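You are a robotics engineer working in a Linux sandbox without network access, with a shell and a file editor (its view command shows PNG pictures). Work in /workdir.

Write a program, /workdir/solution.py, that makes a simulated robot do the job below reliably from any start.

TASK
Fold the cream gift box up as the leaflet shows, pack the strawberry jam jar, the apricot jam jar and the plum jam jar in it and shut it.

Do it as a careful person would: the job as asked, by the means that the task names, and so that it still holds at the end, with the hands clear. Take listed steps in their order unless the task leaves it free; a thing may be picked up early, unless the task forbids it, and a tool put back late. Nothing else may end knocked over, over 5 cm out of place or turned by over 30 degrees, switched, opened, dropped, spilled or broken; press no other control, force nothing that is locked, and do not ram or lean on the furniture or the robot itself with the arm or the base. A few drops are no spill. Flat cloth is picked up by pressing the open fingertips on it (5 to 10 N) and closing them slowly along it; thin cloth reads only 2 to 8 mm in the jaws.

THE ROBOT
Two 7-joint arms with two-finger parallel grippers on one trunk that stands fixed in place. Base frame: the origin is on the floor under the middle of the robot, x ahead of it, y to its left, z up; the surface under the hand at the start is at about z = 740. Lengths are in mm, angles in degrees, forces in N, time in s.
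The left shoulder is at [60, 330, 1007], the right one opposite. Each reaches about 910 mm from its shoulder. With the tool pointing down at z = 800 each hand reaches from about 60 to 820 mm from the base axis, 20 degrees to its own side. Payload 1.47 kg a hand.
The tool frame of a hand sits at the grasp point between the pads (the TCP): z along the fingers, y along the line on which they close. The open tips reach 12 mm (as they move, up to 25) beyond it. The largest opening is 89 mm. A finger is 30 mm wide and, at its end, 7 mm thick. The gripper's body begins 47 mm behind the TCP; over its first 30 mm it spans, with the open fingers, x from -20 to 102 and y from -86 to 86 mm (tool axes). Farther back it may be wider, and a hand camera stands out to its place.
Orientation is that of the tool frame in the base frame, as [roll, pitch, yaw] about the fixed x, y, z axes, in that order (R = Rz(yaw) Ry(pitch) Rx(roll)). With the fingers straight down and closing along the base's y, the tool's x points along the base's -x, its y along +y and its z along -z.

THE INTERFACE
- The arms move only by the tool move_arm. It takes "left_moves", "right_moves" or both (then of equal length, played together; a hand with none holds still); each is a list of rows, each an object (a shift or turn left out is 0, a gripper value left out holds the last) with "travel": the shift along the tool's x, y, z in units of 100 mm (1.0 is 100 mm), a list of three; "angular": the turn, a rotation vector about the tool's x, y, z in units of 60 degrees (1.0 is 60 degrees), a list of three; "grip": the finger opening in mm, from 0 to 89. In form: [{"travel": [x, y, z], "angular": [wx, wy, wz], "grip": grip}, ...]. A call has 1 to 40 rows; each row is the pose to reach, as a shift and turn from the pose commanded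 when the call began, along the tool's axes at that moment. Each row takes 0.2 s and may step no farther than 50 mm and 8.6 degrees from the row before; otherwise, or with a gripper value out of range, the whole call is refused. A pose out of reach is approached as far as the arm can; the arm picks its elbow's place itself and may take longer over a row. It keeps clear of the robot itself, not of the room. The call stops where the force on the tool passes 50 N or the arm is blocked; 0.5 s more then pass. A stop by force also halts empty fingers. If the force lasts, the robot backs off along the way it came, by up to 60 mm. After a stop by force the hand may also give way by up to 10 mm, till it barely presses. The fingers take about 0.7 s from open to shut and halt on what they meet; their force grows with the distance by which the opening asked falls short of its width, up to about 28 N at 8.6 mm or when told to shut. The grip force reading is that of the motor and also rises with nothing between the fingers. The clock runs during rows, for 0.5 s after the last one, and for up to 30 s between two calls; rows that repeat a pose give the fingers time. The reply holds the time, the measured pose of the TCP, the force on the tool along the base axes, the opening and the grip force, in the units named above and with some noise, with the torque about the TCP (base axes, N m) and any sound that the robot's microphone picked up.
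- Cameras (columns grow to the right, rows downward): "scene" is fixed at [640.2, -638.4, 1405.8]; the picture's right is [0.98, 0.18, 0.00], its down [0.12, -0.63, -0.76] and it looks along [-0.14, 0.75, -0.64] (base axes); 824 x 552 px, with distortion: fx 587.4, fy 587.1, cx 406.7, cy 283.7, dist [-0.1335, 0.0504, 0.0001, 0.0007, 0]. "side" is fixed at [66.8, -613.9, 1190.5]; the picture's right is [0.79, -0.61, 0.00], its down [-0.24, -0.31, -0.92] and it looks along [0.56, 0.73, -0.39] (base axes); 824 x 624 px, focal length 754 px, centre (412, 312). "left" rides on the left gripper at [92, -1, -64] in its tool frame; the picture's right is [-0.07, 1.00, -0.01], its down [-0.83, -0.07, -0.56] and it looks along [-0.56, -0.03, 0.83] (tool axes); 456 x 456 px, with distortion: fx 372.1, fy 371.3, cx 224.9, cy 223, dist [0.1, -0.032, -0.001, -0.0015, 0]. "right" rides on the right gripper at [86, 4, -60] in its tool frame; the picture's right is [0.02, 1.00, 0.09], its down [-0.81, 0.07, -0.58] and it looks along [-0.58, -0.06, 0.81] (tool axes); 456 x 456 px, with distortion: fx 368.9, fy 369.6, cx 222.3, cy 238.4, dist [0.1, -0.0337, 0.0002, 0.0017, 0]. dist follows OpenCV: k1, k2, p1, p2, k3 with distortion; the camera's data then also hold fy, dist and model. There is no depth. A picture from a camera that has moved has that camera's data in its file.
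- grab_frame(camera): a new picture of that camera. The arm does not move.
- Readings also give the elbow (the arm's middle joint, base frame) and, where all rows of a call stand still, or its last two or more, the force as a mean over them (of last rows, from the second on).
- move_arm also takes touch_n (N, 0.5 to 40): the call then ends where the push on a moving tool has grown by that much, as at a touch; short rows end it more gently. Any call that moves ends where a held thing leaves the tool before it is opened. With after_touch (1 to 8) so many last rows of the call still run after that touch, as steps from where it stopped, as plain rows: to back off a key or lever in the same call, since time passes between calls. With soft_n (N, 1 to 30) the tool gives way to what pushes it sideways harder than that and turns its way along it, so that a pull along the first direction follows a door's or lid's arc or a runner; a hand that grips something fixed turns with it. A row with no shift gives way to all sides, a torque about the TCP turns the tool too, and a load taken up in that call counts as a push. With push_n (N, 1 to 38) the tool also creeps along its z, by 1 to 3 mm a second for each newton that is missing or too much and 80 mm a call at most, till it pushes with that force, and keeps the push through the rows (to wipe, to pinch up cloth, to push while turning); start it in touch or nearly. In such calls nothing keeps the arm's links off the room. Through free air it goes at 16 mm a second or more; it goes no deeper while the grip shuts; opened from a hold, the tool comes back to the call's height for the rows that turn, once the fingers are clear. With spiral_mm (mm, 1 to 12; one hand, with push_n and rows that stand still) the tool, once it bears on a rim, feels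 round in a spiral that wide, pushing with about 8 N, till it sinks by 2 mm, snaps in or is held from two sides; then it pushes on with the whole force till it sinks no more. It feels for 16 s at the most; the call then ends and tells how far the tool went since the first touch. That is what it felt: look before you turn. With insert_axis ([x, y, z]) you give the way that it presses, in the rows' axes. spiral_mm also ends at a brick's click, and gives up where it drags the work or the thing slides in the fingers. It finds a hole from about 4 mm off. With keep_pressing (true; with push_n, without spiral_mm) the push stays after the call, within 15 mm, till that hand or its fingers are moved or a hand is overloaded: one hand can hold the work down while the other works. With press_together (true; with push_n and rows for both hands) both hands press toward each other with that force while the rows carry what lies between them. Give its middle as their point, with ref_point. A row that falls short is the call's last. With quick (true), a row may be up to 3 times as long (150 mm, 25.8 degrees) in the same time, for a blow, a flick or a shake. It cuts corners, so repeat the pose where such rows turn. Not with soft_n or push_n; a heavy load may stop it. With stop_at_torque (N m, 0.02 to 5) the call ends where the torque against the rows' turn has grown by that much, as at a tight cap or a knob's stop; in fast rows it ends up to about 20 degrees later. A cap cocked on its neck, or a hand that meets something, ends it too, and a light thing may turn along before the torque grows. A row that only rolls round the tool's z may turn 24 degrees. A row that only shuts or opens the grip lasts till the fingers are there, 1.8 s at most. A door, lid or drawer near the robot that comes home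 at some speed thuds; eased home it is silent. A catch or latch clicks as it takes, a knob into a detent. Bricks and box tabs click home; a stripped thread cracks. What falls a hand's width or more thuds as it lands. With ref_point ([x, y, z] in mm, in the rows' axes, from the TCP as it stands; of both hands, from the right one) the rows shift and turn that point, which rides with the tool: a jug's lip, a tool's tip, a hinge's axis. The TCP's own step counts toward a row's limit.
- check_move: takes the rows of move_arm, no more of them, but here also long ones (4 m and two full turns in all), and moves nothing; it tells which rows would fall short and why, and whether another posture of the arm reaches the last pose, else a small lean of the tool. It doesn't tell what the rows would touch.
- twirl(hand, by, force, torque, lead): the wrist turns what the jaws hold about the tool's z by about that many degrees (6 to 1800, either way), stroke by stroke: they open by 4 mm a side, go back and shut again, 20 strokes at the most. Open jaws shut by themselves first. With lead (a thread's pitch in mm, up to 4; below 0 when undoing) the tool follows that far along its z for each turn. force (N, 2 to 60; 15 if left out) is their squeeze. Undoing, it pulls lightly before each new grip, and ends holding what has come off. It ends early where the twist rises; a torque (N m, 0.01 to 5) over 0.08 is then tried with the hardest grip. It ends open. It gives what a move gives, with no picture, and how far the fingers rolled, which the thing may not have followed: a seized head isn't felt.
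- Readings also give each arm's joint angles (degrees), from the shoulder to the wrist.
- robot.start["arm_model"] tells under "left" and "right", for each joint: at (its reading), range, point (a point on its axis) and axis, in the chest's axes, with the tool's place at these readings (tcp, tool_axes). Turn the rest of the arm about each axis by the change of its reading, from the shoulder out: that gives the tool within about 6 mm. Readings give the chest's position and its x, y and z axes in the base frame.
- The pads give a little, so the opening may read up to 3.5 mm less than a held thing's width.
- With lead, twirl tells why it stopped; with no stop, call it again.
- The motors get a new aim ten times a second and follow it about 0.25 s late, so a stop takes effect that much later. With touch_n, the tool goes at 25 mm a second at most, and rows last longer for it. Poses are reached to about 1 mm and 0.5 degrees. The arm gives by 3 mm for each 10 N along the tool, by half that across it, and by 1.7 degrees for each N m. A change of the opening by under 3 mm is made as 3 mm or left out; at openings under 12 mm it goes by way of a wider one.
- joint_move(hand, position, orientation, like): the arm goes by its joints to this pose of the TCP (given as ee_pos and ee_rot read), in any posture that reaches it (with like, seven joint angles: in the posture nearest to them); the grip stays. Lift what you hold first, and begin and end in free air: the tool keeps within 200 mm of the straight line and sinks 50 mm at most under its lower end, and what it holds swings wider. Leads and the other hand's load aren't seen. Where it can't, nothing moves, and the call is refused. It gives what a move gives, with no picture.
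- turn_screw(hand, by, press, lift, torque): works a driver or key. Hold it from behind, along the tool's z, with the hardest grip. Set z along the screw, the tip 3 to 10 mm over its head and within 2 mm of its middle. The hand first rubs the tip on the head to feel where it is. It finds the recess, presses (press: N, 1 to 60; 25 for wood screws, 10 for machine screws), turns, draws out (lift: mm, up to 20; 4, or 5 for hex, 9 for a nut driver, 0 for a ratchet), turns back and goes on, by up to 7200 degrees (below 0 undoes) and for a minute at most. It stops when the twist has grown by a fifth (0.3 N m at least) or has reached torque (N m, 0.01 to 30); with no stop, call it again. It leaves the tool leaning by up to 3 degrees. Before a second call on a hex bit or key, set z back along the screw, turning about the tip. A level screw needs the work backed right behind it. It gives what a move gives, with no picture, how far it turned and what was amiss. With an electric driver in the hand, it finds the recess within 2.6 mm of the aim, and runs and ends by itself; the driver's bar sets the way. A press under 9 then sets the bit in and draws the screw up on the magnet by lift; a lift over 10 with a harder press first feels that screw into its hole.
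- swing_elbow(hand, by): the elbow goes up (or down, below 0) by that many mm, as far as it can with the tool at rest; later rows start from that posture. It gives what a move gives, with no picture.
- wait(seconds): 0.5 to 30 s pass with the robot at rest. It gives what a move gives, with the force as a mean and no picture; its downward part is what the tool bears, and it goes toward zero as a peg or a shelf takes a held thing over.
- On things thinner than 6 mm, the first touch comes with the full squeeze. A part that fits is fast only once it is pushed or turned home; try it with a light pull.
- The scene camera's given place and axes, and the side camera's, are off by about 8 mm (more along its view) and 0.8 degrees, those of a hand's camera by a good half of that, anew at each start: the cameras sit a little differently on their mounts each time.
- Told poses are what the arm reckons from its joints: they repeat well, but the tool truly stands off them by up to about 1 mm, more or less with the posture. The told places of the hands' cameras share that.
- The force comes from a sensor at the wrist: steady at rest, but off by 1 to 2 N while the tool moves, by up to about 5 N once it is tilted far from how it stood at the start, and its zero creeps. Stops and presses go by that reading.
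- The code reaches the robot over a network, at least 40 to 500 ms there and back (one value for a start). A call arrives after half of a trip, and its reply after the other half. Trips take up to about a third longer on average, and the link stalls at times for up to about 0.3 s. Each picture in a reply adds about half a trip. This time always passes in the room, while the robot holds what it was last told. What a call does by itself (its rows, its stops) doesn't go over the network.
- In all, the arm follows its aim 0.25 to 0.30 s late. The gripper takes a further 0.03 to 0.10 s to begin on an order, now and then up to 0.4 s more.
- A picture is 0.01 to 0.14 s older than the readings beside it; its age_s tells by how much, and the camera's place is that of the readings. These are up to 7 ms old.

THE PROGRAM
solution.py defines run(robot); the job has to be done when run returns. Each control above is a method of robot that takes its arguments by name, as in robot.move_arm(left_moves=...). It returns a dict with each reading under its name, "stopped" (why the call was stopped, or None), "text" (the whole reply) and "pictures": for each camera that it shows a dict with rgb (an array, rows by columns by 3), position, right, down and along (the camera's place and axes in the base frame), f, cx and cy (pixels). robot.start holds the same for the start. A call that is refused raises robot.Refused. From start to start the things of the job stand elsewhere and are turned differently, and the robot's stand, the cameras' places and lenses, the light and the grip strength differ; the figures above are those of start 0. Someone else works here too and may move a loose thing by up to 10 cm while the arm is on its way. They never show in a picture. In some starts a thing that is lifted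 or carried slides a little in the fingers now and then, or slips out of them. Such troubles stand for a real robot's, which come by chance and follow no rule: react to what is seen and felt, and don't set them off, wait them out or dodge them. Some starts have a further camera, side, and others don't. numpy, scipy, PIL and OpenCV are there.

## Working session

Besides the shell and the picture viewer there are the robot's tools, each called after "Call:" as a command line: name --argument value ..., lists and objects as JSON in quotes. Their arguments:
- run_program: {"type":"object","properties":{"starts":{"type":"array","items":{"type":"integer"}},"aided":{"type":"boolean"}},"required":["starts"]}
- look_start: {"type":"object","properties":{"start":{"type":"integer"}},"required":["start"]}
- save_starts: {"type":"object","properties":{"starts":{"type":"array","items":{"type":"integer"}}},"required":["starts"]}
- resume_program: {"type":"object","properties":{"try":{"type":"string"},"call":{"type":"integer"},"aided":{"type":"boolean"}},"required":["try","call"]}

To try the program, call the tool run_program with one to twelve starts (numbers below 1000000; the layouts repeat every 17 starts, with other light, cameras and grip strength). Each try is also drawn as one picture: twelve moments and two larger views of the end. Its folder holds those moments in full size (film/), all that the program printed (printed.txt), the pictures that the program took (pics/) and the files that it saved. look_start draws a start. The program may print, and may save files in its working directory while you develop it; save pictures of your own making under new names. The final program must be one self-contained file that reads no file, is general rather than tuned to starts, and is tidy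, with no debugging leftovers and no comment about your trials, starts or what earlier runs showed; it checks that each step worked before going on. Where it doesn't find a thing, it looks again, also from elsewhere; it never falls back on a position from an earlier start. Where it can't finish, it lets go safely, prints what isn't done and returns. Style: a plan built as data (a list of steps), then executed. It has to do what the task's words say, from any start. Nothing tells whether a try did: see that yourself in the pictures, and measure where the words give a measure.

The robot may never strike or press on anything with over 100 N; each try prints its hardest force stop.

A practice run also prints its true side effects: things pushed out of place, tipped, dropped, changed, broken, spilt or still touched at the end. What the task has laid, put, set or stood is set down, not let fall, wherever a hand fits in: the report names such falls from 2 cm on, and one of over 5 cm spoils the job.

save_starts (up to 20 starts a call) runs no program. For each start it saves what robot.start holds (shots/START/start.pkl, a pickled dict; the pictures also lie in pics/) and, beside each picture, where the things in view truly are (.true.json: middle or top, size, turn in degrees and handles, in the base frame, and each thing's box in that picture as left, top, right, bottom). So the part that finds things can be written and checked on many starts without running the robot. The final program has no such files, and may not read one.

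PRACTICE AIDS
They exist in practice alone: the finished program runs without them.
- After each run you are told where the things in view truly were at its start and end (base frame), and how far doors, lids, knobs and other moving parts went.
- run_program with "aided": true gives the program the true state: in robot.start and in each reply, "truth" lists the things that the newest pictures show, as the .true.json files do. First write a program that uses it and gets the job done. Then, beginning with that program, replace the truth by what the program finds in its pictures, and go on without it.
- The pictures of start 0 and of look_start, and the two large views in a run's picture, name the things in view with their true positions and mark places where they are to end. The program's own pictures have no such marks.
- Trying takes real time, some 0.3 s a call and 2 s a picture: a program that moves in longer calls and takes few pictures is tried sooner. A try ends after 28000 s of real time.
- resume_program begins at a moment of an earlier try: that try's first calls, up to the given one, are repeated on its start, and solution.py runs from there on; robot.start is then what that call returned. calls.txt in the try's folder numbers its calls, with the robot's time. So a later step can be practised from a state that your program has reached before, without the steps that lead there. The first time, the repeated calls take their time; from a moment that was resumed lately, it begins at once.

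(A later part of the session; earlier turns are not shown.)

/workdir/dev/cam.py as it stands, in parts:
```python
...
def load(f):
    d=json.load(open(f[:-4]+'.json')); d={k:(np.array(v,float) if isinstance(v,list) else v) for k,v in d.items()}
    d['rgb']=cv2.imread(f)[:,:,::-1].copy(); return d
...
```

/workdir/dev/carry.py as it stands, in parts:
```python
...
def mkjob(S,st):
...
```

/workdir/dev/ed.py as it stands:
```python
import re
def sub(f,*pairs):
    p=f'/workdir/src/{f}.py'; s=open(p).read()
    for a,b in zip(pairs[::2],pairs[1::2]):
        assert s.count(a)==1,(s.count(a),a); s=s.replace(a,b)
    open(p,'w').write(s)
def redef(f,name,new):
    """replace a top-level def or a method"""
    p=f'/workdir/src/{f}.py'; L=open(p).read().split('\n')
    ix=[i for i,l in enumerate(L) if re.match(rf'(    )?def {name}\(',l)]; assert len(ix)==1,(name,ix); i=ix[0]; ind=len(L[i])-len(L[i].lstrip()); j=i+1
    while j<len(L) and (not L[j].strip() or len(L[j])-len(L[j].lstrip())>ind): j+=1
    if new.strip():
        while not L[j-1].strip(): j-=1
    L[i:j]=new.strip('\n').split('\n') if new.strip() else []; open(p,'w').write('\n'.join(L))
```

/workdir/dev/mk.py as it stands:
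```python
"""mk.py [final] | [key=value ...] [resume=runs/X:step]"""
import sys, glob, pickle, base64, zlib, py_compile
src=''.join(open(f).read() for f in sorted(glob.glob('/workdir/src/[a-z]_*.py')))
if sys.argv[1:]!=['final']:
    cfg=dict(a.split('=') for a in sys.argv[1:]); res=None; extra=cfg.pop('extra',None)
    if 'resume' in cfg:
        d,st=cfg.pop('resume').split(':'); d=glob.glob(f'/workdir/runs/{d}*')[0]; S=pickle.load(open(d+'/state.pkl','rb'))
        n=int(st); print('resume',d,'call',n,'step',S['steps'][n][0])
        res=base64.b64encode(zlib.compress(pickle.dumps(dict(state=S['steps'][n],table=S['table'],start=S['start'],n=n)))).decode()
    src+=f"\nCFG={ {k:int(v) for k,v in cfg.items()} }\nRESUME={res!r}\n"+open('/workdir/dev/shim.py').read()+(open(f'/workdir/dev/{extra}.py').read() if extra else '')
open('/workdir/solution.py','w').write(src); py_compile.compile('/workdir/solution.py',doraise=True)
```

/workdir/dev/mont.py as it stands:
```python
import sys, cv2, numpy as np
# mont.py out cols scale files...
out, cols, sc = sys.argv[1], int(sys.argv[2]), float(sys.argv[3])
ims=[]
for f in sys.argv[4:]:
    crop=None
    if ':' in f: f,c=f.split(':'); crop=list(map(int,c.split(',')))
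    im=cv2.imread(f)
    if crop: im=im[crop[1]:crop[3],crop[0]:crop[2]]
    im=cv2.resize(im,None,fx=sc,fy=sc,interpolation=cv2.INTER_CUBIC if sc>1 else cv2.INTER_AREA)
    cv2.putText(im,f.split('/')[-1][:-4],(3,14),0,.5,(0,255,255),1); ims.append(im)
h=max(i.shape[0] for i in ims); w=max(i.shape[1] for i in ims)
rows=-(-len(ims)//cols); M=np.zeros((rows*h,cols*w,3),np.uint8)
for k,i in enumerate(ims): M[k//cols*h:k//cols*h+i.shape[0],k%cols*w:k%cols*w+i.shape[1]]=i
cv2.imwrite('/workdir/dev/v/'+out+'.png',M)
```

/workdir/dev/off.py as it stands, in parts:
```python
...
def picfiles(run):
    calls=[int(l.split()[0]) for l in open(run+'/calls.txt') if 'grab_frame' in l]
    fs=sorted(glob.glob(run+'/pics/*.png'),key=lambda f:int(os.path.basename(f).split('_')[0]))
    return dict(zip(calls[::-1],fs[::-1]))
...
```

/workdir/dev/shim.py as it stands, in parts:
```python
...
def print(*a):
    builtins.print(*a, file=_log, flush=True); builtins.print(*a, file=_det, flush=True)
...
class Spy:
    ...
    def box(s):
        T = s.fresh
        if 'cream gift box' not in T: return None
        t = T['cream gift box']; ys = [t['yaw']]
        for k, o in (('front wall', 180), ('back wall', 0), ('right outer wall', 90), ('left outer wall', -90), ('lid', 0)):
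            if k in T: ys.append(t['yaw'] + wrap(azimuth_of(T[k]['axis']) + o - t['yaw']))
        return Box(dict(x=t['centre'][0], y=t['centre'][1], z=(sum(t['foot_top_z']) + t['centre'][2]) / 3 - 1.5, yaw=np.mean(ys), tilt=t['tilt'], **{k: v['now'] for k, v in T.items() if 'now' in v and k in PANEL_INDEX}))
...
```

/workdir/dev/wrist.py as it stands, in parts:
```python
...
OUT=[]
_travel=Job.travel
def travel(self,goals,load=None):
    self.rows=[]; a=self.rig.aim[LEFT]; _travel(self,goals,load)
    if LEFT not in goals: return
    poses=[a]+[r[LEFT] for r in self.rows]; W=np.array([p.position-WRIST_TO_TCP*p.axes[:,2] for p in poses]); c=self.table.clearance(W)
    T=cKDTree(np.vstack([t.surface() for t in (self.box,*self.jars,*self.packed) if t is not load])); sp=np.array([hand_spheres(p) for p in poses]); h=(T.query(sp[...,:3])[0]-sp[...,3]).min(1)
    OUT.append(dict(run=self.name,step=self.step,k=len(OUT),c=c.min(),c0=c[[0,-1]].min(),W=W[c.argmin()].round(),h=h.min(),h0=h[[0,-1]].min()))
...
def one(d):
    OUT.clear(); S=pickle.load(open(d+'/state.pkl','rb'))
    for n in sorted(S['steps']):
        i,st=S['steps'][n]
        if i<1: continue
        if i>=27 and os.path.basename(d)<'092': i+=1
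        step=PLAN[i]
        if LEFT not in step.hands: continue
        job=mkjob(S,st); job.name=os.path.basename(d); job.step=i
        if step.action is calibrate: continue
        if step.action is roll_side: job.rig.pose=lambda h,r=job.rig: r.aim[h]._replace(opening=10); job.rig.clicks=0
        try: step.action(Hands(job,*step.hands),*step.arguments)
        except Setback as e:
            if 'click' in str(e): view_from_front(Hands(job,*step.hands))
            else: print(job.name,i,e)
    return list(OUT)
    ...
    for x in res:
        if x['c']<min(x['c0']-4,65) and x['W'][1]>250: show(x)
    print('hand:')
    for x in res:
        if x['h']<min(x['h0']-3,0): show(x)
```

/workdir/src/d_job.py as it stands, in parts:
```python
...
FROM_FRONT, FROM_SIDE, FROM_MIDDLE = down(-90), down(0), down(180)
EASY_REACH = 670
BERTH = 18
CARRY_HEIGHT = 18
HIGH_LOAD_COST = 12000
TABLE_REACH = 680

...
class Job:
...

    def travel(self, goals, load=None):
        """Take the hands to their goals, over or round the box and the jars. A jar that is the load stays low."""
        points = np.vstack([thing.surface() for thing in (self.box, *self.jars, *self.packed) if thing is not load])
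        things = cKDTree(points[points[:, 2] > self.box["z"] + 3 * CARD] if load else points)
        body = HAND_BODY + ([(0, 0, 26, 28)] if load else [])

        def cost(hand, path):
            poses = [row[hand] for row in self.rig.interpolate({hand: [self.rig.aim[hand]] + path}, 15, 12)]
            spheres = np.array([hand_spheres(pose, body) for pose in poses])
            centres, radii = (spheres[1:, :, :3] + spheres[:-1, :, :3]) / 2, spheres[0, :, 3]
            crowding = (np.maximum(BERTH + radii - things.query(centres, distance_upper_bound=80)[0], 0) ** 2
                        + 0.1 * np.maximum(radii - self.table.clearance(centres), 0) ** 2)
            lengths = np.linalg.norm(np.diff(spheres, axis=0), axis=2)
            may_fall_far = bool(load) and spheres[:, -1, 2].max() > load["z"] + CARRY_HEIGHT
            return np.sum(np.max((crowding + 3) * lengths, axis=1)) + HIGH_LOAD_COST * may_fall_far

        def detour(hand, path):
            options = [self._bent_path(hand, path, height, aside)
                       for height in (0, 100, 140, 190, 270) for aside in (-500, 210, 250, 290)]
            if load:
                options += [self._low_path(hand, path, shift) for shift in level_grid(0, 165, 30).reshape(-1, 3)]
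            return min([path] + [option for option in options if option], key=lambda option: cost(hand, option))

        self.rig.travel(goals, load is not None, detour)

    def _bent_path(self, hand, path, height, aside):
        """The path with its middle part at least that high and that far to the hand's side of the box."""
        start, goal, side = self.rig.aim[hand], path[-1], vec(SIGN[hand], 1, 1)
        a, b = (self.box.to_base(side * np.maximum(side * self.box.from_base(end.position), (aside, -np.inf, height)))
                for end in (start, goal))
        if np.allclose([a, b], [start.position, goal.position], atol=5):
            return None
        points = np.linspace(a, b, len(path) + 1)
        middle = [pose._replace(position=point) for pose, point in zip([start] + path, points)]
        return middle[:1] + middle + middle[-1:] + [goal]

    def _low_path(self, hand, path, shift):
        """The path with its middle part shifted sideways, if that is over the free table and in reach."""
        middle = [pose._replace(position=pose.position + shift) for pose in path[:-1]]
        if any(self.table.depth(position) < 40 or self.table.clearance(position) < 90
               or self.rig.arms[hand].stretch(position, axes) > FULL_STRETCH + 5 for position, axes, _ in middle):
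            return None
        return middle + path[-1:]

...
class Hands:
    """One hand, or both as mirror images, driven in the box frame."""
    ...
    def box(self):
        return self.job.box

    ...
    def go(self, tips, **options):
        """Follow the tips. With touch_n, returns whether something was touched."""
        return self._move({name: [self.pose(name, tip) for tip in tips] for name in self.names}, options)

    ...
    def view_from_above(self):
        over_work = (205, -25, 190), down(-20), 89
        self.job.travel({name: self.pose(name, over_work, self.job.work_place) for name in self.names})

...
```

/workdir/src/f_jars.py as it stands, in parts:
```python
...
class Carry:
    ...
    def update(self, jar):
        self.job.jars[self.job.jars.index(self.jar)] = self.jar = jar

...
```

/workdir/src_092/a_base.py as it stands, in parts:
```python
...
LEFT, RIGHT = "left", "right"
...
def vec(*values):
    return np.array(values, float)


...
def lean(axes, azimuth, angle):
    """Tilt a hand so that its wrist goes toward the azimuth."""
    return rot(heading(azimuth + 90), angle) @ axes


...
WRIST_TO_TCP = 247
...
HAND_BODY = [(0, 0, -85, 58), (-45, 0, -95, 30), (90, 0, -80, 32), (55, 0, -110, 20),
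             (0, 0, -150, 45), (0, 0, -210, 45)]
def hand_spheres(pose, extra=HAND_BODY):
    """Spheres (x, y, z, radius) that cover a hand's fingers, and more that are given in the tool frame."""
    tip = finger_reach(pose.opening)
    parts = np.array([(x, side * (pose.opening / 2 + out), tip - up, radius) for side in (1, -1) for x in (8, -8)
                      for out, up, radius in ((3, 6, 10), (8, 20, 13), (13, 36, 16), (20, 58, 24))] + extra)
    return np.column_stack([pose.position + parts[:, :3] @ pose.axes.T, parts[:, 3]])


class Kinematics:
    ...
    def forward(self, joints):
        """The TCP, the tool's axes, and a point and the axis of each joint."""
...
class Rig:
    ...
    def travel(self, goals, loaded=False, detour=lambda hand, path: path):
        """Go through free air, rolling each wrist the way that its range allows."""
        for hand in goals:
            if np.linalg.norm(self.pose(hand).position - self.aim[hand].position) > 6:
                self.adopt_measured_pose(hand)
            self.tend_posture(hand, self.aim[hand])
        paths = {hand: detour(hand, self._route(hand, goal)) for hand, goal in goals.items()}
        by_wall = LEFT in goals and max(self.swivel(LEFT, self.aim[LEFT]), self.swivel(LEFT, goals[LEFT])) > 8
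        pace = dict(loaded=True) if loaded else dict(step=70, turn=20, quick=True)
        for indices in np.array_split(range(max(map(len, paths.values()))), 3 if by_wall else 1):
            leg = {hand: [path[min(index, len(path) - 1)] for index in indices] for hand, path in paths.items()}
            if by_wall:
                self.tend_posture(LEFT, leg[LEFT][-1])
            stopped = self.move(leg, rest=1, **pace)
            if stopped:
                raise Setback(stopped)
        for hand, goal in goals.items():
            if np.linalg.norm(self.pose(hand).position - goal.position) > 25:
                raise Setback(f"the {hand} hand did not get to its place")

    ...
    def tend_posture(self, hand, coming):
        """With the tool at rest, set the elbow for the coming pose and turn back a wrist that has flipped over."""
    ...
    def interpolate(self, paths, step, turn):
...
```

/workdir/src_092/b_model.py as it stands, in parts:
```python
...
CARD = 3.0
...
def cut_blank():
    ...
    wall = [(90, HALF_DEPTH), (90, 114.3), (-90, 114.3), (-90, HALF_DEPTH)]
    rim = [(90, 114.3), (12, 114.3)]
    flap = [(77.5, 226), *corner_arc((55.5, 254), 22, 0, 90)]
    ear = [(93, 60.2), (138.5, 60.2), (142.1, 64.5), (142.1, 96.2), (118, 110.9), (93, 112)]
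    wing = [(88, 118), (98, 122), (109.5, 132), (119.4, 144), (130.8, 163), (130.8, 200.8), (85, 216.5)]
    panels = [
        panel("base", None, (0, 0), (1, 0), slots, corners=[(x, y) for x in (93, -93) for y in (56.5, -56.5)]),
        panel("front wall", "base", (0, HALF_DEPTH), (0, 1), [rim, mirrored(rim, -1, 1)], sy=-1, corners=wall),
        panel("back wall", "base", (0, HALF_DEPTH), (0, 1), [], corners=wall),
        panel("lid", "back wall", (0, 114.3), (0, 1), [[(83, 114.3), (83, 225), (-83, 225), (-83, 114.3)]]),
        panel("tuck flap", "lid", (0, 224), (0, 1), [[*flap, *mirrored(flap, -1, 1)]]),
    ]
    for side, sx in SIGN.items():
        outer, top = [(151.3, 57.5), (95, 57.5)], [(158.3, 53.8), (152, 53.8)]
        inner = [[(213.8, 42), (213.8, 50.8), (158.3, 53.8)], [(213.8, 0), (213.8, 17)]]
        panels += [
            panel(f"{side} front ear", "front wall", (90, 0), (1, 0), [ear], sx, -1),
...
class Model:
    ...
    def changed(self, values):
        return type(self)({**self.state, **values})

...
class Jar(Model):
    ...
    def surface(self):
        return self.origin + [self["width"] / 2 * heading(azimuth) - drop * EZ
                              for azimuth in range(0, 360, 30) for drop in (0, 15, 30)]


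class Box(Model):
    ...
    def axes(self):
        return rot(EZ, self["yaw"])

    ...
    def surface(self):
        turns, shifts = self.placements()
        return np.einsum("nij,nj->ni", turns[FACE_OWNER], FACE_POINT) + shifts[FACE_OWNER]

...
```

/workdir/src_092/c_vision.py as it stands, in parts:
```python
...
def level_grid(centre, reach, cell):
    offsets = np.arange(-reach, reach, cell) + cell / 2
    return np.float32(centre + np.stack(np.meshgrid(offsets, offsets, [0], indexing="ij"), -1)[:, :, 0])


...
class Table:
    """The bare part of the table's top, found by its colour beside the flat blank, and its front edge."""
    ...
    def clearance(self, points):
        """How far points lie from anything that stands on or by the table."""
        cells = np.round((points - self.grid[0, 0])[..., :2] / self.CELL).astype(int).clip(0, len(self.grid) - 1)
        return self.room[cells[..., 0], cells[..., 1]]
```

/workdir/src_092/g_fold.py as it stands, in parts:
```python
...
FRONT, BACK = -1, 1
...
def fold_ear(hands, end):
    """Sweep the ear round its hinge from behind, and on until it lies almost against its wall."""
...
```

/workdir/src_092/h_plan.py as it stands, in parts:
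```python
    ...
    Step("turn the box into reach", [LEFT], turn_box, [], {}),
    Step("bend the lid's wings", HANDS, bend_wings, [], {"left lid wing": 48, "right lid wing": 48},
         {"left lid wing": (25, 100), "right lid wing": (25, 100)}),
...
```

```bash
cd /workdir/dev && cat > t29.py <<'EOF'
from wrist import *
d='/workdir/runs/093_start17013'; S=pickle.load(open(d+'/state.pkl','rb')); job=mkjob(S,S['steps'][284][1]); job.name='x'; job.step=15
for x in (300,350,400,450,500,540,600): print(x,[int(job.table.clearance(vec(x,y,0))) for y in range(340,520,20)])
print([j.origin for j in job.jars])
job.box=job.box.changed(dict(x=418,y=28,yaw=-91.3))
for k,p in enumerate(((362,363),(495,368),(638,242))): job.jars[k]=job.jars[k].changed(dict(x=p[0],y=p[1]))
fold_ear(Hands(job,LEFT),BACK); print(OUT)
W=np.array([r[LEFT].position-WRIST_TO_TCP*r[LEFT].axes[:,2] for r in job.rows]); print(W[::8].round(), job.table.clearance(W[::8]))
arm=job.rig.arms[LEFT]; print(arm.forward(vec(-19.9, 14.7, 13.3, 120.5, 44.7, 61.2, 143.9))[2])
r=one(d)
for x in sorted(r,key=lambda x:x['c'])[:8]: print(x)
EOF
python3 t29.py; cd ..; python3 dev/mont.py a 2 1 runs/094_start17013/pics/*_s*.png runs/093_start17013/pics/015_left.png runs/093_start17013/pics/02?_left.png; ls runs/094_start17013/pics
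```

```text
300 [120, 100, 80, 60, 40, 20, 5, 0, 0]
350 [130, 110, 90, 70, 50, 30, 10, 0, 0]
400 [130, 110, 90, 70, 50, 30, 10, 0, 0]
450 [130, 110, 90, 70, 50, 30, 10, 0, 0]
500 [130, 110, 90, 70, 50, 30, 10, 0, 0]
540 [130, 110, 90, 70, 50, 30, 10, 0, 0]
600 [129, 110, 90, 70, 50, 30, 10, 0, 0]
[array([361.59, 362.22, 786.56]), array([495.25, 367.65, 786.47]), array([637.43, 242.56, 786.54])]
[{'run': 'x', 'step': 15, 'k': 0, 'c': np.float64(75.0), 'c0': np.float64(75.0), 'W': array([544., 392., 990.]), 'h': np.float64(43.54309883903863), 'h0': np.float64(52.10534348166911)}]
[[ 407.  373. 1034.]
 [ 445.  378. 1022.]
 [ 483.  383. 1010.]
 [ 520.  388.  998.]
 [ 544.  382.  981.]
 [ 543.  353.  964.]
 [ 539.  321.  964.]
 [ 508.  336.  964.]
 [ 474.  333.  964.]
 [ 412.  310.  963.]
 [ 394.  278.  962.]
 [ 394.  272.  971.]
 [ 393.  275. 1008.]
 [ 395.  300. 1026.]
 [ 401.  337. 1032.]
 [ 406.  375. 1035.]] [ 95.  90.  85.  80.  85. 115. 150. 135. 135. 160. 190. 195. 195. 170. 130.  95.]
[[  60.1   330.1  1007.  ]
 [  60.1   330.1  1007.  ]
 [ 130.01  355.42 1290.37]
 [ 180.55  360.84 1277.44]
 [ 477.29  386.5  1091.29]
 [ 477.29  386.5  1091.29]
 [ 537.91  353.58  989.19]]
{'run': '093_start17013', 'step': 17, 'k': 13, 'c': np.float64(50.0), 'c0': np.float64(50.0), 'W': array([ 422.,  417., 1005.]), 'h': np.float64(23.55169957250665), 'h0': np.float64(23.55169957250665)}
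{'run': '093_start17013', 'step': 14, 'k': 9, 'c': np.float64(65.76473218982953), 'c0': np.float64(65.76473218982953), 'W': array([306., 394., 990.]), 'h': np.float64(34.93917846821131), 'h0': np.float64(51.29440935896635)}
{'run': '093_start17013', 'step': 34, 'k': 48, 'c': np.float64(75.0), 'c0': np.float64(75.0), 'W': array([ 459.,  393., 1030.]), 'h': np.float64(24.70908731896357), 'h0': np.float64(25.030027053770304)}
{'run': '093_start17013', 'step': 15, 'k': 10, 'c': np.float64(80.0), 'c0': np.float64(80.0), 'W': array([528., 387., 995.]), 'h': np.float64(44.59261717109253), 'h0': np.float64(52.105343481658615)}
{'run': '093_start17013', 'step': 34, 'k': 49, 'c': np.float64(85.0), 'c0': np.float64(85.0), 'W': array([ 456.,  385., 1016.]), 'h': np.float64(16.82855303092871), 'h0': np.float64(16.82855303092871)}
{'run': '093_start17013', 'step': 17, 'k': 14, 'c': np.float64(90.0), 'c0': np.float64(90.0), 'W': array([ 421.,  381., 1081.]), 'h': np.float64(71.77701372396211), 'h0': np.float64(71.77701372396211)}
{'run': '093_start17013', 'step': 16, 'k': 11, 'c': np.float64(95.0), 'c0': np.float64(95.0), 'W': array([ 404.,  372., 1035.]), 'h': np.float64(37.0521882504075), 'h0': np.float64(37.0521882504075)}
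{'run': '093_start17013', 'step': 35, 'k': 50, 'c': np.float64(95.0), 'c0': np.float64(100.0), 'W': array([ 518.,  372., 1016.]), 'h': np.float64(30.909843599857595), 'h0': np.float64(38.52576655432368)}
330_scene.json
330_scene.png
331_side.json
331_side.png
332_left.json
332_left.png
```

```bash
cd /workdir/dev && python3 - <<'EOF'
import sys; sys.path.insert(0,'/workdir/dev')
from ed import *
s=open('/workdir/src/d_job.py').read()
a=s.index('    def travel(self'); b=s.index('    def _bent_path')
s=s[:a]+'''    def travel(self, goals, load=None):
        """Take the hands to their goals, over or round the box and the jars. A jar that is the load stays low."""
        points = np.vstack([thing.surface() for thing in (self.box, *self.jars, *self.packed) if thing is not load])
        things = cKDTree(points[points[:, 2] > self.box["z"] + 3 * CARD] if load else points)

        def detour(hand, path):
            options = [self._bent_path(hand, path, height, aside)
                       for height in (0, 100, 140, 190, 270) for aside in (-500, 210, 250, 290)]
            if load:
                options += [self._low_path(hand, path, shift) for shift in level_grid(0, 165, 30).reshape(-1, 3)]
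            return min(filter(None, [path] + options), key=lambda option: self._cost(hand, option, things, load))

        self.rig.travel(goals, load is not None, detour)

    def _cost(self, hand, path, things, load):
        """A path costs by its length, by passing near things, by lifting a load and by nearing the wall on the left."""
        poses = [row[hand] for row in self.rig.interpolate({hand: [self.rig.aim[hand]] + path}, 15, 12)]
        spheres = np.array([hand_spheres(pose, HAND_BODY + ([JAR_IN_HAND] if load else [])) for pose in poses])
        centres, radii = (spheres[1:, :, :3] + spheres[:-1, :, :3]) / 2, spheres[0, :, 3]
        crowding = (np.maximum(BERTH + radii - things.query(centres, distance_upper_bound=80)[0], 0) ** 2
                    + 0.1 * np.maximum(radii - self.table.clearance(centres), 0) ** 2)
        cost = np.sum(np.max((crowding + 3) * np.linalg.norm(np.diff(spheres, axis=0), axis=2), axis=1))
        if load and spheres[:, -1, 2].max() > load["z"] + CARRY_HEIGHT:
            cost += HIGH_LOAD_COST
        if hand == LEFT:
            room = self.table.clearance(np.array([position - WRIST_TO_TCP * axes[:, 2] for position, axes, _ in poses]))
            cost += 30 * max(min(room[0], room[-1], WRIST_BERTH) - room.min(), 0) ** 2
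        return cost

'''+s[b:]
s=s.replace('BERTH = 18\n','BERTH = 18\nWRIST_BERTH = 100\nJAR_IN_HAND = (0, 0, 26, 28)\n')
open('/workdir/src/d_job.py','w').write(s)
EOF
sed -i "s/min(x\['c0'\]-4,65)/min(x['c0']-4,95)/; s/min(x\['h0'\]-3,0)/min(x['h0']-3,8)/" wrist.py; OMP_NUM_THREADS=1 python3 wrist.py; echo OLD; sed -i 's/cost += 30 \*/cost += 0 */' ../src/d_job.py;  OMP_NUM_THREADS=1 python3 wrist.py; sed -i 's/cost += 0 \*/cost += 30 */' ../src/d_job.py
```

```text
884
hand:
run=079_start27 step=1 k=5 c=258 c0=258 W=[693. 136. 996.] h=6 h0=26
OLD
884
hand:
run=079_start27 step=1 k=5 c=258 c0=258 W=[693. 136. 996.] h=6 h0=26
```

```bash
cd /workdir/dev && cat > t29.py <<'EOF'
from wrist import *
d='/workdir/runs/093_start17013'; S=pickle.load(open(d+'/state.pkl','rb'))
for ch in ({}, {'back wall':89},{'back wall':95},{'left lid wing':-20},{'left lid wing':20},{'lid':10},{'left back ear':0},{'left outer wall':10}):
  for start in (0,1):
    job=mkjob(S,S['steps'][284][1]); job.name='x'; job.step=15
    job.box=job.box.changed(dict(x=418,y=28,yaw=-91.3,**ch)); H=Hands(job,LEFT); H.go([((165, -20, 85), lean(FROM_FRONT, 0, 42))])
    if start: H.view_from_above()
    OUT.clear(); fold_ear(H,BACK); print(ch,start,OUT[0]['c'],OUT[0]['W'],round(OUT[0]['h']))
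print({k:round(v) for k,v in job.box.state.items()})
EOF
sed -i 's/cost += 30 \*/cost += 0 */' ../src/d_job.py; python3 t29.py; sed -i 's/cost += 0 \*/cost += 30 */' ../src/d_job.py; python3 t29.py
```

```text
{} 0 75.0 [544. 392. 990.] 45
{} 1 75.0 [544. 392. 990.] 32
{'back wall': 89} 0 75.0 [544. 392. 990.] 43
{'back wall': 89} 1 75.0 [544. 392. 990.] 30
{'back wall': 95} 0 75.0 [544. 392. 990.] 40
{'back wall': 95} 1 75.0 [544. 392. 990.] 29
{'left lid wing': -20} 0 75.0 [544. 392. 990.] 47
{'left lid wing': -20} 1 75.0 [544. 392. 990.] 39
{'left lid wing': 20} 0 75.0 [544. 392. 990.] 45
{'left lid wing': 20} 1 75.0 [544. 392. 990.] 32
{'lid': 10} 0 75.0 [544. 392. 990.] 43
{'lid': 10} 1 75.0 [544. 392. 990.] 30
{'left back ear': 0} 0 75.0 [544. 392. 990.] 33
{'left back ear': 0} 1 75.0 [544. 392. 990.] 32
{'left outer wall': 10} 0 75.0 [544. 392. 990.] 31
{'left outer wall': 10} 1 75.0 [544. 392. 990.] 32
{'x': 418, 'y': 28, 'z': 749, 'yaw': -91, 'right back ear': -43, 'back wall': 84, 'right front ear': -41, 'front wall': 84, 'lid': -2, 'left back ear': -45, 'left front ear': 84, 'left outer wall': 10}
{} 0 75.0 [544. 392. 990.] 45
{} 1 75.0 [544. 392. 990.] 32
{'back wall': 89} 0 75.0 [544. 392. 990.] 43
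{'back wall': 89} 1 75.0 [544. 392. 990.] 30
{'back wall': 95} 0 75.0 [544. 392. 990.] 40
{'back wall': 95} 1 75.0 [544. 392. 990.] 29
{'left lid wing': -20} 0 75.0 [544. 392. 990.] 47
{'left lid wing': -20} 1 75.0 [544. 392. 990.] 39
{'left lid wing': 20} 0 75.0 [544. 392. 990.] 45
{'left lid wing': 20} 1 75.0 [544. 392. 990.] 32
{'lid': 10} 0 75.0 [544. 392. 990.] 43
{'lid': 10} 1 75.0 [544. 392. 990.] 30
{'left back ear': 0} 0 75.0 [544. 392. 990.] 33
{'left back ear': 0} 1 75.0 [544. 392. 990.] 32
{'left outer wall': 10} 0 75.0 [544. 392. 990.] 31
{'left outer wall': 10} 1 75.0 [544. 392. 990.] 32
{'x': 418, 'y': 28, 'z': 749, 'yaw': -91, 'right back ear': -43, 'back wall': 84, 'right front ear': -41, 'front wall': 84, 'lid': -2, 'left back ear': -45, 'left front ear': 84, 'left outer wall': 10}
```

```bash
cd /workdir && grep -n "cost += " src/d_job.py && cat > solution.py <<'EOF'
def run(robot):
    print("\n".join(l for l in robot.start["text"].splitlines() if "left" in l or "time" in l))
EOF
python3 - <<'EOF'
import sys; sys.path.insert(0,'/workdir/dev')
import os; os.chdir('/workdir/dev')
from off import *
F=picfiles('/workdir/runs/092_start17013')
for n in (268,269,270,271,280,281,282,283,295,296,297,298): print(n,F[n][-16:], json.load(open(F[n][:-4]+'.json'))['position'])
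EOF
```

```text
55:            cost += HIGH_LOAD_COST
58:            cost += 30 * max(min(room[0], room[-1], WRIST_BERTH) - room.min(), 0) ** 2
268 cs/302_scene.png [477.6, -603.0, 1438.7]
269 cs/303_right.png [412.5, -122.3, 837.8]
270 ics/304_left.png [247.4, 198.3, 946.7]
271 ics/305_side.png [6.5, -973.4, 1380.6]
280 cs/315_scene.png [477.6, -603.0, 1438.7]
281 cs/316_right.png [412.6, -122.2, 837.8]
282 ics/317_left.png [306.3, 257.6, 898.6]
283 ics/318_side.png [6.5, -973.4, 1380.6]
295 cs/330_scene.png [477.6, -603.0, 1438.7]
296 cs/331_right.png [412.7, -122.3, 837.7]
297 ics/332_left.png [369.6, 319.1, 1017.7]
298 ics/333_side.png [6.5, -973.4, 1380.6]
```

Call:
resume_program --try "092_start17013" --call 285

```text
start 17013: the program ran to its end; ended at 475 s after 0 calls; force stops 0; side effects: jam box is still touched; picture: runs/095_start17013/film.png
truly, at the start (base frame, mm): cream gift box middle [326.0, -33.0, 750.0], turned -102.0 degrees; strawberry jam jar middle [362.0, 363.0, 768.0], turned -145.0 degrees; cream gift box inside top [330.0, -33.0, 752.0], turned -102.0 degrees; apricot jam jar middle [420.0, 300.0, 768.0], turned 34.0 degrees; plum jam jar middle [537.0, 166.0, 768.0], turned -91.0 degrees; cream gift box tuck flap middle [570.0, -87.0, 750.0], turned to -0.0 degrees (shut 90.0, open 0.0); cream gift box lid middle [491.0, -69.0, 750.0], turned to -0.0 degrees (shut 90.0, open 0.0); cream gift box right lid wing middle [470.0, -170.0, 750.0], turned to 0.0 degrees (shut 90.0, open 0.0); cream gift box left lid wing middle [515.0, 31.0, 750.0], turned to 0.0 degrees (shut 90.0, open 0.0); gift box leaflet middle [780.0, -57.0, 881.0], turned -93.0 degrees; cream gift box back wall middle [410.0, -51.0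, 750.0], turned to -0.0 degrees (shut 90.0, open 0.0); cream gift box right back ear middle [383.0, -163.0, 750.0], turned to 0.0 degrees (shut 90.0, open 0.0); cream gift box left back ear middle [433.0, 61.0, 750.0], turned to 0.0 degrees (shut 90.0, open 0.0); new cartridge middle [456.0, -343.0, 787.0], turned -60.0 degrees; cream gift box right outer wall middle [300.0, -152.0, 750.0], turned to -0.0 degrees (shut 90.0, open 0.0); cream gift box left outer wall middle [353.0, 87.0, 750.0], turned to -0.0 degrees (shut 90.0, open 0.0)
truly, at the end (base frame, mm): cream gift box middle [418.0, 28.0, 750.0], turned -91.0 degrees; strawberry jam jar middle [362.0, 363.0, 768.0], turned -145.0 degrees; cream gift box inside top [422.0, 28.0, 752.0], turned -91.0 degrees; apricot jam jar middle [495.0, 368.0, 768.0], turned -5.0 degrees; plum jam jar middle [638.0, 242.0, 768.0], turned -80.0 degrees; cream gift box right outer wall middle [416.0, -95.0, 750.0], turned to 0.0 degrees (shut 90.0, open 0.0); cream gift box front wall middle [359.0, 29.0, 779.0], turned to 84.0 degrees (shut 90.0, open 0.0); cream gift box right front ear middle [340.0, -80.0, 776.0], turned to -40.8 degrees (shut 90.0, open 0.0); cream gift box back wall middle [478.0, 26.0, 779.0], turned to 83.8 degrees (shut 90.0, open 0.0); cream gift box right back ear middle [492.0, -82.0, 776.0], turned to -41.7 degrees (shut 90.0, open 0.0); cream gift box right wall top middle [415.0, -127.0, 750.0], turned to 1.2 degrees (shut 90.0, open 0.0); cream gift box left back ear middle [496.0, 135.0, 776.0], turned to -41.7 degrees (shut 90.0, open 0.0); cream gift box left lid wing middle [489.0, 129.0, 863.0], turned to 0.0 degrees (shut 90.0, open 0.0); cream gift box right lid wing middle [485.0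, -77.0, 863.0], turned to 0.0 degrees (shut 90.0, open 0.0); cream gift box left inner wall middle [422.0, 214.0, 750.0], turned to 0.3 degrees (shut 90.0, open 0.0); cream gift box lid middle [487.0, 26.0, 862.0], turned to 0.4 degrees (shut 90.0, open 0.0)
truly, parts that move: cream gift box tuck flap turns from 90 (shut) to 0 (open) degrees: -0 at the start, -0.8 to 3 on the way, 1.1 at the end; cream gift box lid turns from 90 (shut) to 0 (open) degrees: -0 at the start, -2.3 to 9.9 on the way, 0.4 at the end; cream gift box right lid wing turns from 90 (shut) to 0 (open) degrees: 0 at the start, 0 to 0 on the way, 0 at the end; cream gift box left lid wing turns from 90 (shut) to 0 (open) degrees: 0 at the start, 0 to 0 on the way, 0 at the end; cream gift box back wall turns from 90 (shut) to 0 (open) degrees: -0 at the start, -0 to 163.1 on the way, 83.8 at the end; cream gift box right back ear turns from 90 (shut) to 0 (open) degrees: 0 at the start, -78.8 to 45.1 on the way, -41.7 at the end; cream gift box left back ear turns from 90 (shut) to 0 (open) degrees: 0 at the start, -78.8 to 0 on the way, -41.7 at the end; cream gift box right outer wall turns from 90 (shut) to 0 (open) degrees: -0 at the start, -0 to -0 on the way, 0 at the end
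time: 475.1
left_ee_pos: [534.5, 225.2, 807.6]
left_ee_rot: [-138.1, -0.1, 178.6]
left_force: [0.3, -1.2, 0.0]
left_mean force: [0.41, -1.13, -0.17]
left_ft_torque: [0.13, 0.03, -0.03]
left_grip_width: 9.9
left_grasp_force: 0.1
left_joint angles: [-17.7, 23.0, 15.8, 122.3, 48.6, 51.1, 139.0]
left_elbow: [218.1, 364.8, 1257.1]
left joints allow a turn about the tool's z of: [360.0, -40.0]
the left forearm leant on something, up to 7 N
```

```bash
cd /workdir && python3 dev/mk.py final && wc -l solution.py
```

```text
1989 solution.py
```

```bash
cd /workdir/dev && python3 - <<'EOF'
import sys; sys.path.insert(0,'/workdir/dev')
from ed import *
sub('d_job','''        cost = np.sum(np.max((crowding + 3) * np.linalg.norm(np.diff(spheres, axis=0), axis=2), axis=1))
        if load and spheres[:, -1, 2].max() > load["z"] + CARRY_HEIGHT:
            cost += HIGH_LOAD_COST
        if hand == LEFT:
            room = self.table.clearance(np.array([position - WRIST_TO_TCP * axes[:, 2] for position, axes, _ in poses]))
            cost += 30 * max(min(room[0], room[-1], WRIST_BERTH) - room.min(), 0) ** 2
        return cost
''','''        lengths = np.linalg.norm(np.diff(spheres, axis=0), axis=2)
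        lifted = load is not None and spheres[:, -1, 2].max() > load["z"] + CARRY_HEIGHT
        return np.sum(np.max((crowding + 3) * lengths, axis=1)) + HIGH_LOAD_COST * lifted
''','WRIST_BERTH = 100\n','','by passing near things, by lifting a load and by nearing the wall on the left.','by passing near things and by lifting a load.')
EOF
cat > t30.py <<'EOF'
from carry import *
d='/workdir/runs/093_start17013'; S=pickle.load(open(d+'/state.pkl','rb')); job=mkjob(S,S['steps'][284][1]); arm=job.rig.arms[LEFT]
def info(j):
    tcp,tool,P,A=arm.forward(vec(*j)); return f"j{np.round(j)} el {P[3][1]:.0f} wr {P[5].round()} a6 {A[5]} +-{(P[5]+80*A[5])[1]:.0f} {(P[5]-80*A[5])[1]:.0f} j7 {P[6][1]:.0f} a4y {A[3][1]:.2f}"
print('hit',info([-17.7, 23.0, 15.8, 122.3, 48.6, 51.1, 139.0])); print('hit',info([-19.9, 14.7, 13.3, 120.5, 44.7, 61.2, 143.9]))
rows=[]
for n,t in S['trace']:
    j=t[LEFT][0]; tcp,tool,P,A=arm.forward(vec(*j)); st=S['steps'][max(k for k in S['steps'] if k<n)][0]
    rows.append((max((P[5]+80*A[5])[1],(P[5]-80*A[5])[1]),n,st,j))
last=None
for r in sorted(rows,reverse=True)[:60]:
    if last is None or np.abs(vec(*r[3])-last).max()>1: print(r[1],r[2],info(r[3]))
    last=vec(*r[3])
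EOF
python3 t30.py | head -30; grep -l "leant" ../runs/0{79,91,93}_*/detail.txt; grep -h "leant" ../runs/0{7,8,9}*_*/detail.txt | head
```

```text
hit j[-18.  23.  16. 122.  49.  51. 139.] el 365 wr [ 481.  355. 1024.] a6 [-0.64  0.58 -0.5 ] +-401 309 j7 326 a4y 0.99
hit j[-20.  15.  13. 120.  45.  61. 144.] el 361 wr [ 477.  386. 1091.] a6 [-0.58  0.61 -0.54] +-436 337 j7 354 a4y 0.99
6 0 j[-18.  -8.  10. 111.   1.  77. 171.] el 325 wr [ 419.  378. 1303.] a6 [-0.16  0.99  0.  ] +-457 299 j7 391 a4y 0.99
1 0 j[-77. -18.  60. 111.  16.  79. 158.] el 254 wr [ 423.  363. 1303.] a6 [-0.37  0.93 -0.  ] +-438 289 j7 391 a4y 0.91
490 28 j[-16.   4.  12. 144.  -5.  53.  -5.] el 339 wr [ 381.  354. 1051.] a6 [-0.01  1.    0.03] +-434 274 j7 358 a4y 1.00
493 28 j[-16.   1.  12. 143.  -4.  56.  -6.] el 335 wr [ 381.  354. 1069.] a6 [-0.02  1.    0.03] +-434 274 j7 359 a4y 1.00
489 28 j[-16.  -0.  12. 143.  -3.  58.  -6.] el 333 wr [ 381.  353. 1078.] a6 [-0.03  1.    0.04] +-433 273 j7 358 a4y 1.00
487 28 j[-16.  -2.  12. 142.  -3.  60.  -6.] el 330 wr [ 381.  352. 1091.] a6 [-0.03  1.    0.04] +-432 272 j7 358 a4y 1.00
480 28 j[ -3. -12.  -1. 132.  -3.  80.  -6.] el 330 wr [ 383.  352. 1200.] a6 [-0.04  1.    0.04] +-431 272 j7 358 a4y 1.00
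485 28 j[-16.  -7.  12. 140.  -2.  67.  -7.] el 324 wr [ 382.  351. 1127.] a6 [-0.05  1.    0.05] +-431 271 j7 358 a4y 1.00
484 28 j[-16. -10.  12. 136.  -1.  74.  -8.] el 319 wr [ 382.  350. 1164.] a6 [-0.07  1.    0.05] +-429 270 j7 358 a4y 1.00
483 28 j[-16. -13.  12. 133.  -1.  80.  -9.] el 315 wr [ 382.  348. 1200.] a6 [-0.08  1.    0.06] +-428 269 j7 358 a4y 1.00
318 17 j[ -3.   4.  -5. 145.  53.  53. 129.] el 338 wr [ 372.  374. 1042.] a6 [-0.76  0.5  -0.41] +-414 334 j7 355 a4y 0.99
663 32 j[ -12.  -27.    8.  142.   27.   70. -107.] el 304 wr [ 317.  341. 1219.] a6 [-0.27  0.89 -0.36] +-412 269 j7 323 a4y 0.99
8 0 j[ -7. -12.   7. 114.   1.  77.  73.] el 323 wr [ 404.  322. 1304.] a6 [-0.  1.  0.] +-402 242 j7 322 a4y 1.00
665 32 j[ -32.  -30.   25.  141.   35.   75. -114.] el 255 wr [ 320.  332. 1222.] a6 [-0.39  0.86 -0.34] +-400 263 j7 323 a4y 0.96
285 15 j[-17.  24.  16. 121.  48.  51. 139.] el 365 wr [ 485.  353. 1023.] a6 [-0.64  0.58 -0.51] +-400 307 j7 323 a4y 0.99
320 17 j[ -1.  -9.  -2. 145.  48.  58. 144.] el 332 wr [ 359.  347. 1109.] a6 [-0.58  0.63 -0.52] +-397 296 j7 317 a4y 1.00
321 17 j[-10.  -9.   7. 145.  50.  59. 143.] el 325 wr [ 360.  347. 1110.] a6 [-0.59  0.62 -0.51] +-396 297 j7 318 a4y 1.00
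479 28 j[ -4. -17.   6. 136.   1.  74.  34.] el 322 wr [ 360.  315. 1204.] a6 [0.02 1.   0.01] +-395 235 j7 315 a4y 1.00
322 17 j[-24.  -9.  20. 145.  51.  61. 142.] el 314 wr [ 361.  346. 1111.] a6 [-0.61  0.61 -0.51] +-395 296 j7 318 a4y 1.00
708 34 j[ -11.    7.    5.  136.   62.   65. -139.] el 341 wr [ 413.  363. 1064.] a6 [-0.75  0.39 -0.54] +-394 332 j7 316 a4y 1.00
317 17 j[  2.  -8.  -2. 153.  40.  44.  30.] el 332 wr [ 330.  333. 1069.] a6 [-0.53  0.76 -0.38] +-394 273 j7 326 a4y 1.00
541 29 j[ -9.   9.   8. 141. -44.  28. -77.] el 338 wr [ 397.  334. 1030.] a6 [0.59 0.73 0.33] +-393 276 j7 318 a4y 1.00
542 29 j[ -9.   6.   9. 141. -40.  30. -80.] el 335 wr [ 394.  331. 1047.] a6 [0.54 0.77 0.34] +-392 269 j7 318 a4y 1.00
543 29 j[  2.   6.  -2. 141. -38.  29. -82.] el 329 wr [ 393.  329. 1046.] a6 [0.52 0.78 0.34] +-392 267 j7 318 a4y 1.00
539 29 j[ -9.   5.  10. 141. -38.  31. -82.] el 334 wr [ 393.  328. 1055.] a6 [0.52 0.79 0.34] +-391 265 j7 317 a4y 1.00
316 17 j[-13.  -9.  12. 153.  43.  45.  28.] el 321 wr [ 331.  332. 1071.] a6 [-0.56  0.74 -0.37] +-391 272 j7 326 a4y 1.00
706 34 j[ -10.    1.    6.  138.   60.   64. -134.] el 335 wr [ 399.  354. 1090.] a6 [-0.69  0.46 -0.57] +-391 318 j7 310 a4y 1.00
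770 38 j[ -0.  30.  -3. 114.  62.  78. -54.] el 334 wr [ 517.  355. 1008.] a6 [-0.73  0.44 -0.52] +-390 319 j7 290 a4y 1.00
```

```bash
cd /workdir/dev && cat > t31.py <<'EOF'
from carry import *
for d in sorted(sum((glob.glob(f'/workdir/runs/{r}_*') for r in sys.argv[1:]),[])):
    if not os.path.exists(d+'/state.pkl'): continue
    S=pickle.load(open(d+'/state.pkl','rb')); T=Table.__new__(Table); T.__dict__.update(S['table']); ys=np.arange(300,800,5.)
    wall=max(ys[np.argmax(T.clearance(np.c_[np.full(len(ys),x),ys,ys*0])==0)] for x in (350,450,550))
    out=[];prev=None
    for n,t in S['trace']:
        j,e=t[LEFT][:2]; st=S['steps'][max(k for k in S['steps'] if k<n)][0]
        if e[1]>350 and (prev is None or abs(e[1]-prev[1][1])>1): out.append(f"s{st}[{n}] y{e[1]:.0f} J2 {prev[0][1] if prev else 0:.0f}>{j[1]:.0f} J3 {prev[0][2] if prev else 0:.0f}>{j[2]:.0f}")
        prev=j,e
    print(os.path.basename(d),'wall',wall,'; '.join(out[:7]))
EOF
python3 t31.py 079 091 093
```

```text
079_start18 wall 705.0 
079_start19 wall 645.0 s0[1] y354 J2 0>-18 J3 0>-6
079_start24 wall 550.0 
079_start26 wall 740.0 s26[478] y354 J2 -0>-21 J3 5>-8
079_start27 wall 560.0 s0[1] y363 J2 0>-14 J3 0>-24; s31[595] y361 J2 24>33 J3 -7>48
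079_start28 wall 715.0 s0[1] y354 J2 0>-27 J3 0>-1
079_start29 wall 540.0 s15[296] y366 J2 -1>27 J3 8>8; s26[455] y354 J2 -23>-27 J3 15>-6
079_start31 wall 650.0 s0[1] y363 J2 0>-22 J3 0>-8
079_start32 wall 445.0 
091_start34 wall 700.0 s18[361] y351 J2 -0>-15 J3 -8>-9
091_start37 wall 500.0 s0[1] y415 J2 0>-35 J3 0>-18; s0[6] y391 J2 -35>-28 J3 -18>-15
091_start38 wall 485.0 
091_start39 wall 530.0 s15[273] y384 J2 0>28 J3 8>10; s15[274] y364 J2 28>30 J3 10>14; s17[303] y367 J2 -2>11 J3 10>4; s29[535] y352 J2 6>11 J3 6>4; s37[681] y351 J2 37>35 J3 -4>-8
091_start40 wall 675.0 
091_start42 wall 525.0 s15[363] y355 J2 -0>27 J3 7>5
091_start47 wall 470.0 s13[311] y364 J2 -26>-30 J3 25>4
091_start50 wall 730.0 
093_start17013 wall 470.0 s15[285] y365 J2 -6>24 J3 15>16; s27[457] y351 J2 -20>-13 J3 10>-15
093_start5107 wall 550.0 s15[305] y357 J2 3>30 J3 5>4; s17[332] y353 J2 0>12 J3 6>-0
```

```bash
cd /workdir/dev && python3 - <<'EOF'
import sys; sys.path.insert(0,'/workdir/dev')
from ed import *
sub('a_base','''            if by_wall:
                self.tend_posture(LEFT, leg[LEFT][-1])''','''            if LEFT in goals:
                self.tend_posture(LEFT, leg[LEFT][-1])''')
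EOF
cat > t32.py <<'EOF'
from carry import *
for r,a,b in (('091_start47',304,316),('093_start17013',257,268),('093_start17013',452,460)):
    S=pickle.load(open(f'/workdir/runs/{r}/state.pkl','rb')); calls={int(l.split()[0]):l.split()[3] for l in open(f'/workdir/runs/{r}/calls.txt')}
    for n,t in S['trace']:
        if a<=n<=b: print(r,n,calls[n][:5],np.round(t[LEFT][0]),t[LEFT][1][1],np.round(t[LEFT][2]))
EOF
python3 t32.py
```

```text
091_start47 304 move_ [ 23.   5.  -8. 151.  56.  26.  58.] 305.0 [404. 201. 767.]
091_start47 305 move_ [ 23.  -2.  -9. 153.  46.  30.  66.] 320.2 [399. 203. 796.]
091_start47 306 move_ [ 20. -12.  -8. 152.  33.  39.  79.] 340.1 [404. 200. 857.]
091_start47 307 move_ [ 20. -16.  -7. 156.  32.  38.  80.] 345.9 [384. 199. 857.]
091_start47 308 joint [ -3. -16.  16. 155.  40.  42.  74.] 314.0 [384. 199. 858.]
091_start47 309 move_ [  8. -25.   8. 156.  24.  46.   5.] 333.0 [364. 201. 889.]
091_start47 310 joint [ -9. -26.  25. 155.  33.  50.  -2.] 293.9 [364. 200. 889.]
091_start47 311 move_ [  22.  -30.    4.  158.    3.   52. -144.] 364.0 [324. 205. 889.]
091_start47 312 joint [  -0.  -33.   26.  158.   17.   54. -156.] 306.0 [324. 204. 889.]
091_start47 313 move_ [   0.  -32.   26.  159.   17.   52. -156.] 306.9 [323. 205. 880.]
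091_start47 314 wait [   0.  -32.   26.  159.   17.   52. -156.] 306.9 [323. 205. 880.]
093_start17013 257 move_ [ 21.   8.  -7. 147.  52.  29.  57.] 302.0 [419. 197. 767.]
093_start17013 258 move_ [ 21.   2.  -8. 149.  45.  32.  63.] 314.8 [414. 198. 796.]
093_start17013 259 move_ [ 20.  -8.  -8. 147.  33.  41.  74.] 333.1 [420. 197. 858.]
093_start17013 260 move_ [ 20. -12.  -8. 151.  33.  40.  75.] 339.1 [400. 196. 858.]
093_start17013 261 joint [  3. -12.   9. 151.  37.  42.  72.] 322.1 [400. 198. 858.]
093_start17013 262 joint [ -7. -12.  18. 150.  39.  44.  70.] 312.0 [400. 197. 858.]
093_start17013 263 move_ [  0. -18.   9. 155.  26.  44.  -8.] 321.8 [380. 235. 865.]
093_start17013 264 joint [-15. -20.  24. 154.  32.  47. -13.] 295.2 [381. 236. 865.]
093_start17013 265 move_ [  14.  -28.    5.  158.    3.   50. -156.] 347.0 [340. 236. 880.]
093_start17013 266 joint [  -4.  -30.   23.  158.   14.   51. -165.] 302.0 [340. 237. 880.]
093_start17013 267 move_ [  -2.  -28.   26.  156.   16.   50. -160.] 304.0 [339. 206. 880.]
093_start17013 268 wait [  -2.  -28.   26.  156.   16.   50. -160.] 304.0 [339. 206. 880.]
093_start17013 455 joint [-10. -24.  25. 141.  11.  62. 115.] 295.0 [395. 228. 951.]
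093_start17013 456 move_ [  5. -20.  10. 143.   4.  57.  24.] 326.0 [403. 235. 930.]
093_start17013 457 move_ [  30.  -13.  -15.  144.   -5.   49. -163.] 351.0 [418. 235. 888.]
093_start17013 458 joint [  15.  -13.    0.  144.    0.   48. -166.] 333.0 [418. 234. 889.]
093_start17013 459 move_ [  22.   -1.    9.  137.    0.   43. -150.] 304.1 [416. 114. 858.]
093_start17013 460 move_ [  22.    3.   10.  138.   -1.   39. -149.] 297.0 [416. 112. 833.]
```

```bash
cd /workdir/dev && python3 - <<'EOF'
import sys; sys.path.insert(0,'/workdir/dev')
from ed import *
sub('a_base','''        for indices in np.array_split(range(max(map(len, paths.values()))), 3 if by_wall else 1):
''','''        halts = [len(paths[LEFT]) // 2 + after for after in (0, 1)] if by_wall else []
        for indices in np.split(range(max(map(len, paths.values()))), halts):
''')
EOF
OMP_NUM_THREADS=1 python3 wrist.py; cd ..; python3 dev/mk.py final; awk 'length>120' solution.py; python3 dev/names.py | grep -v "unused local"; python3 dev/mk.py; python3 -c "
print([(n,n%17) for n in (20009,20114,20217,20320,20423,20527,20637)])"
```

```text
884
hand:
run=079_start27 step=1 k=5 c=258 c0=258 W=[693. 136. 996.] h=6 h0=26
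unused {'crease_wing'}
unused methods []
long lines []
[(20009, 0), (20114, 3), (20217, 4), (20320, 5), (20423, 6), (20527, 8), (20637, 16)]
```

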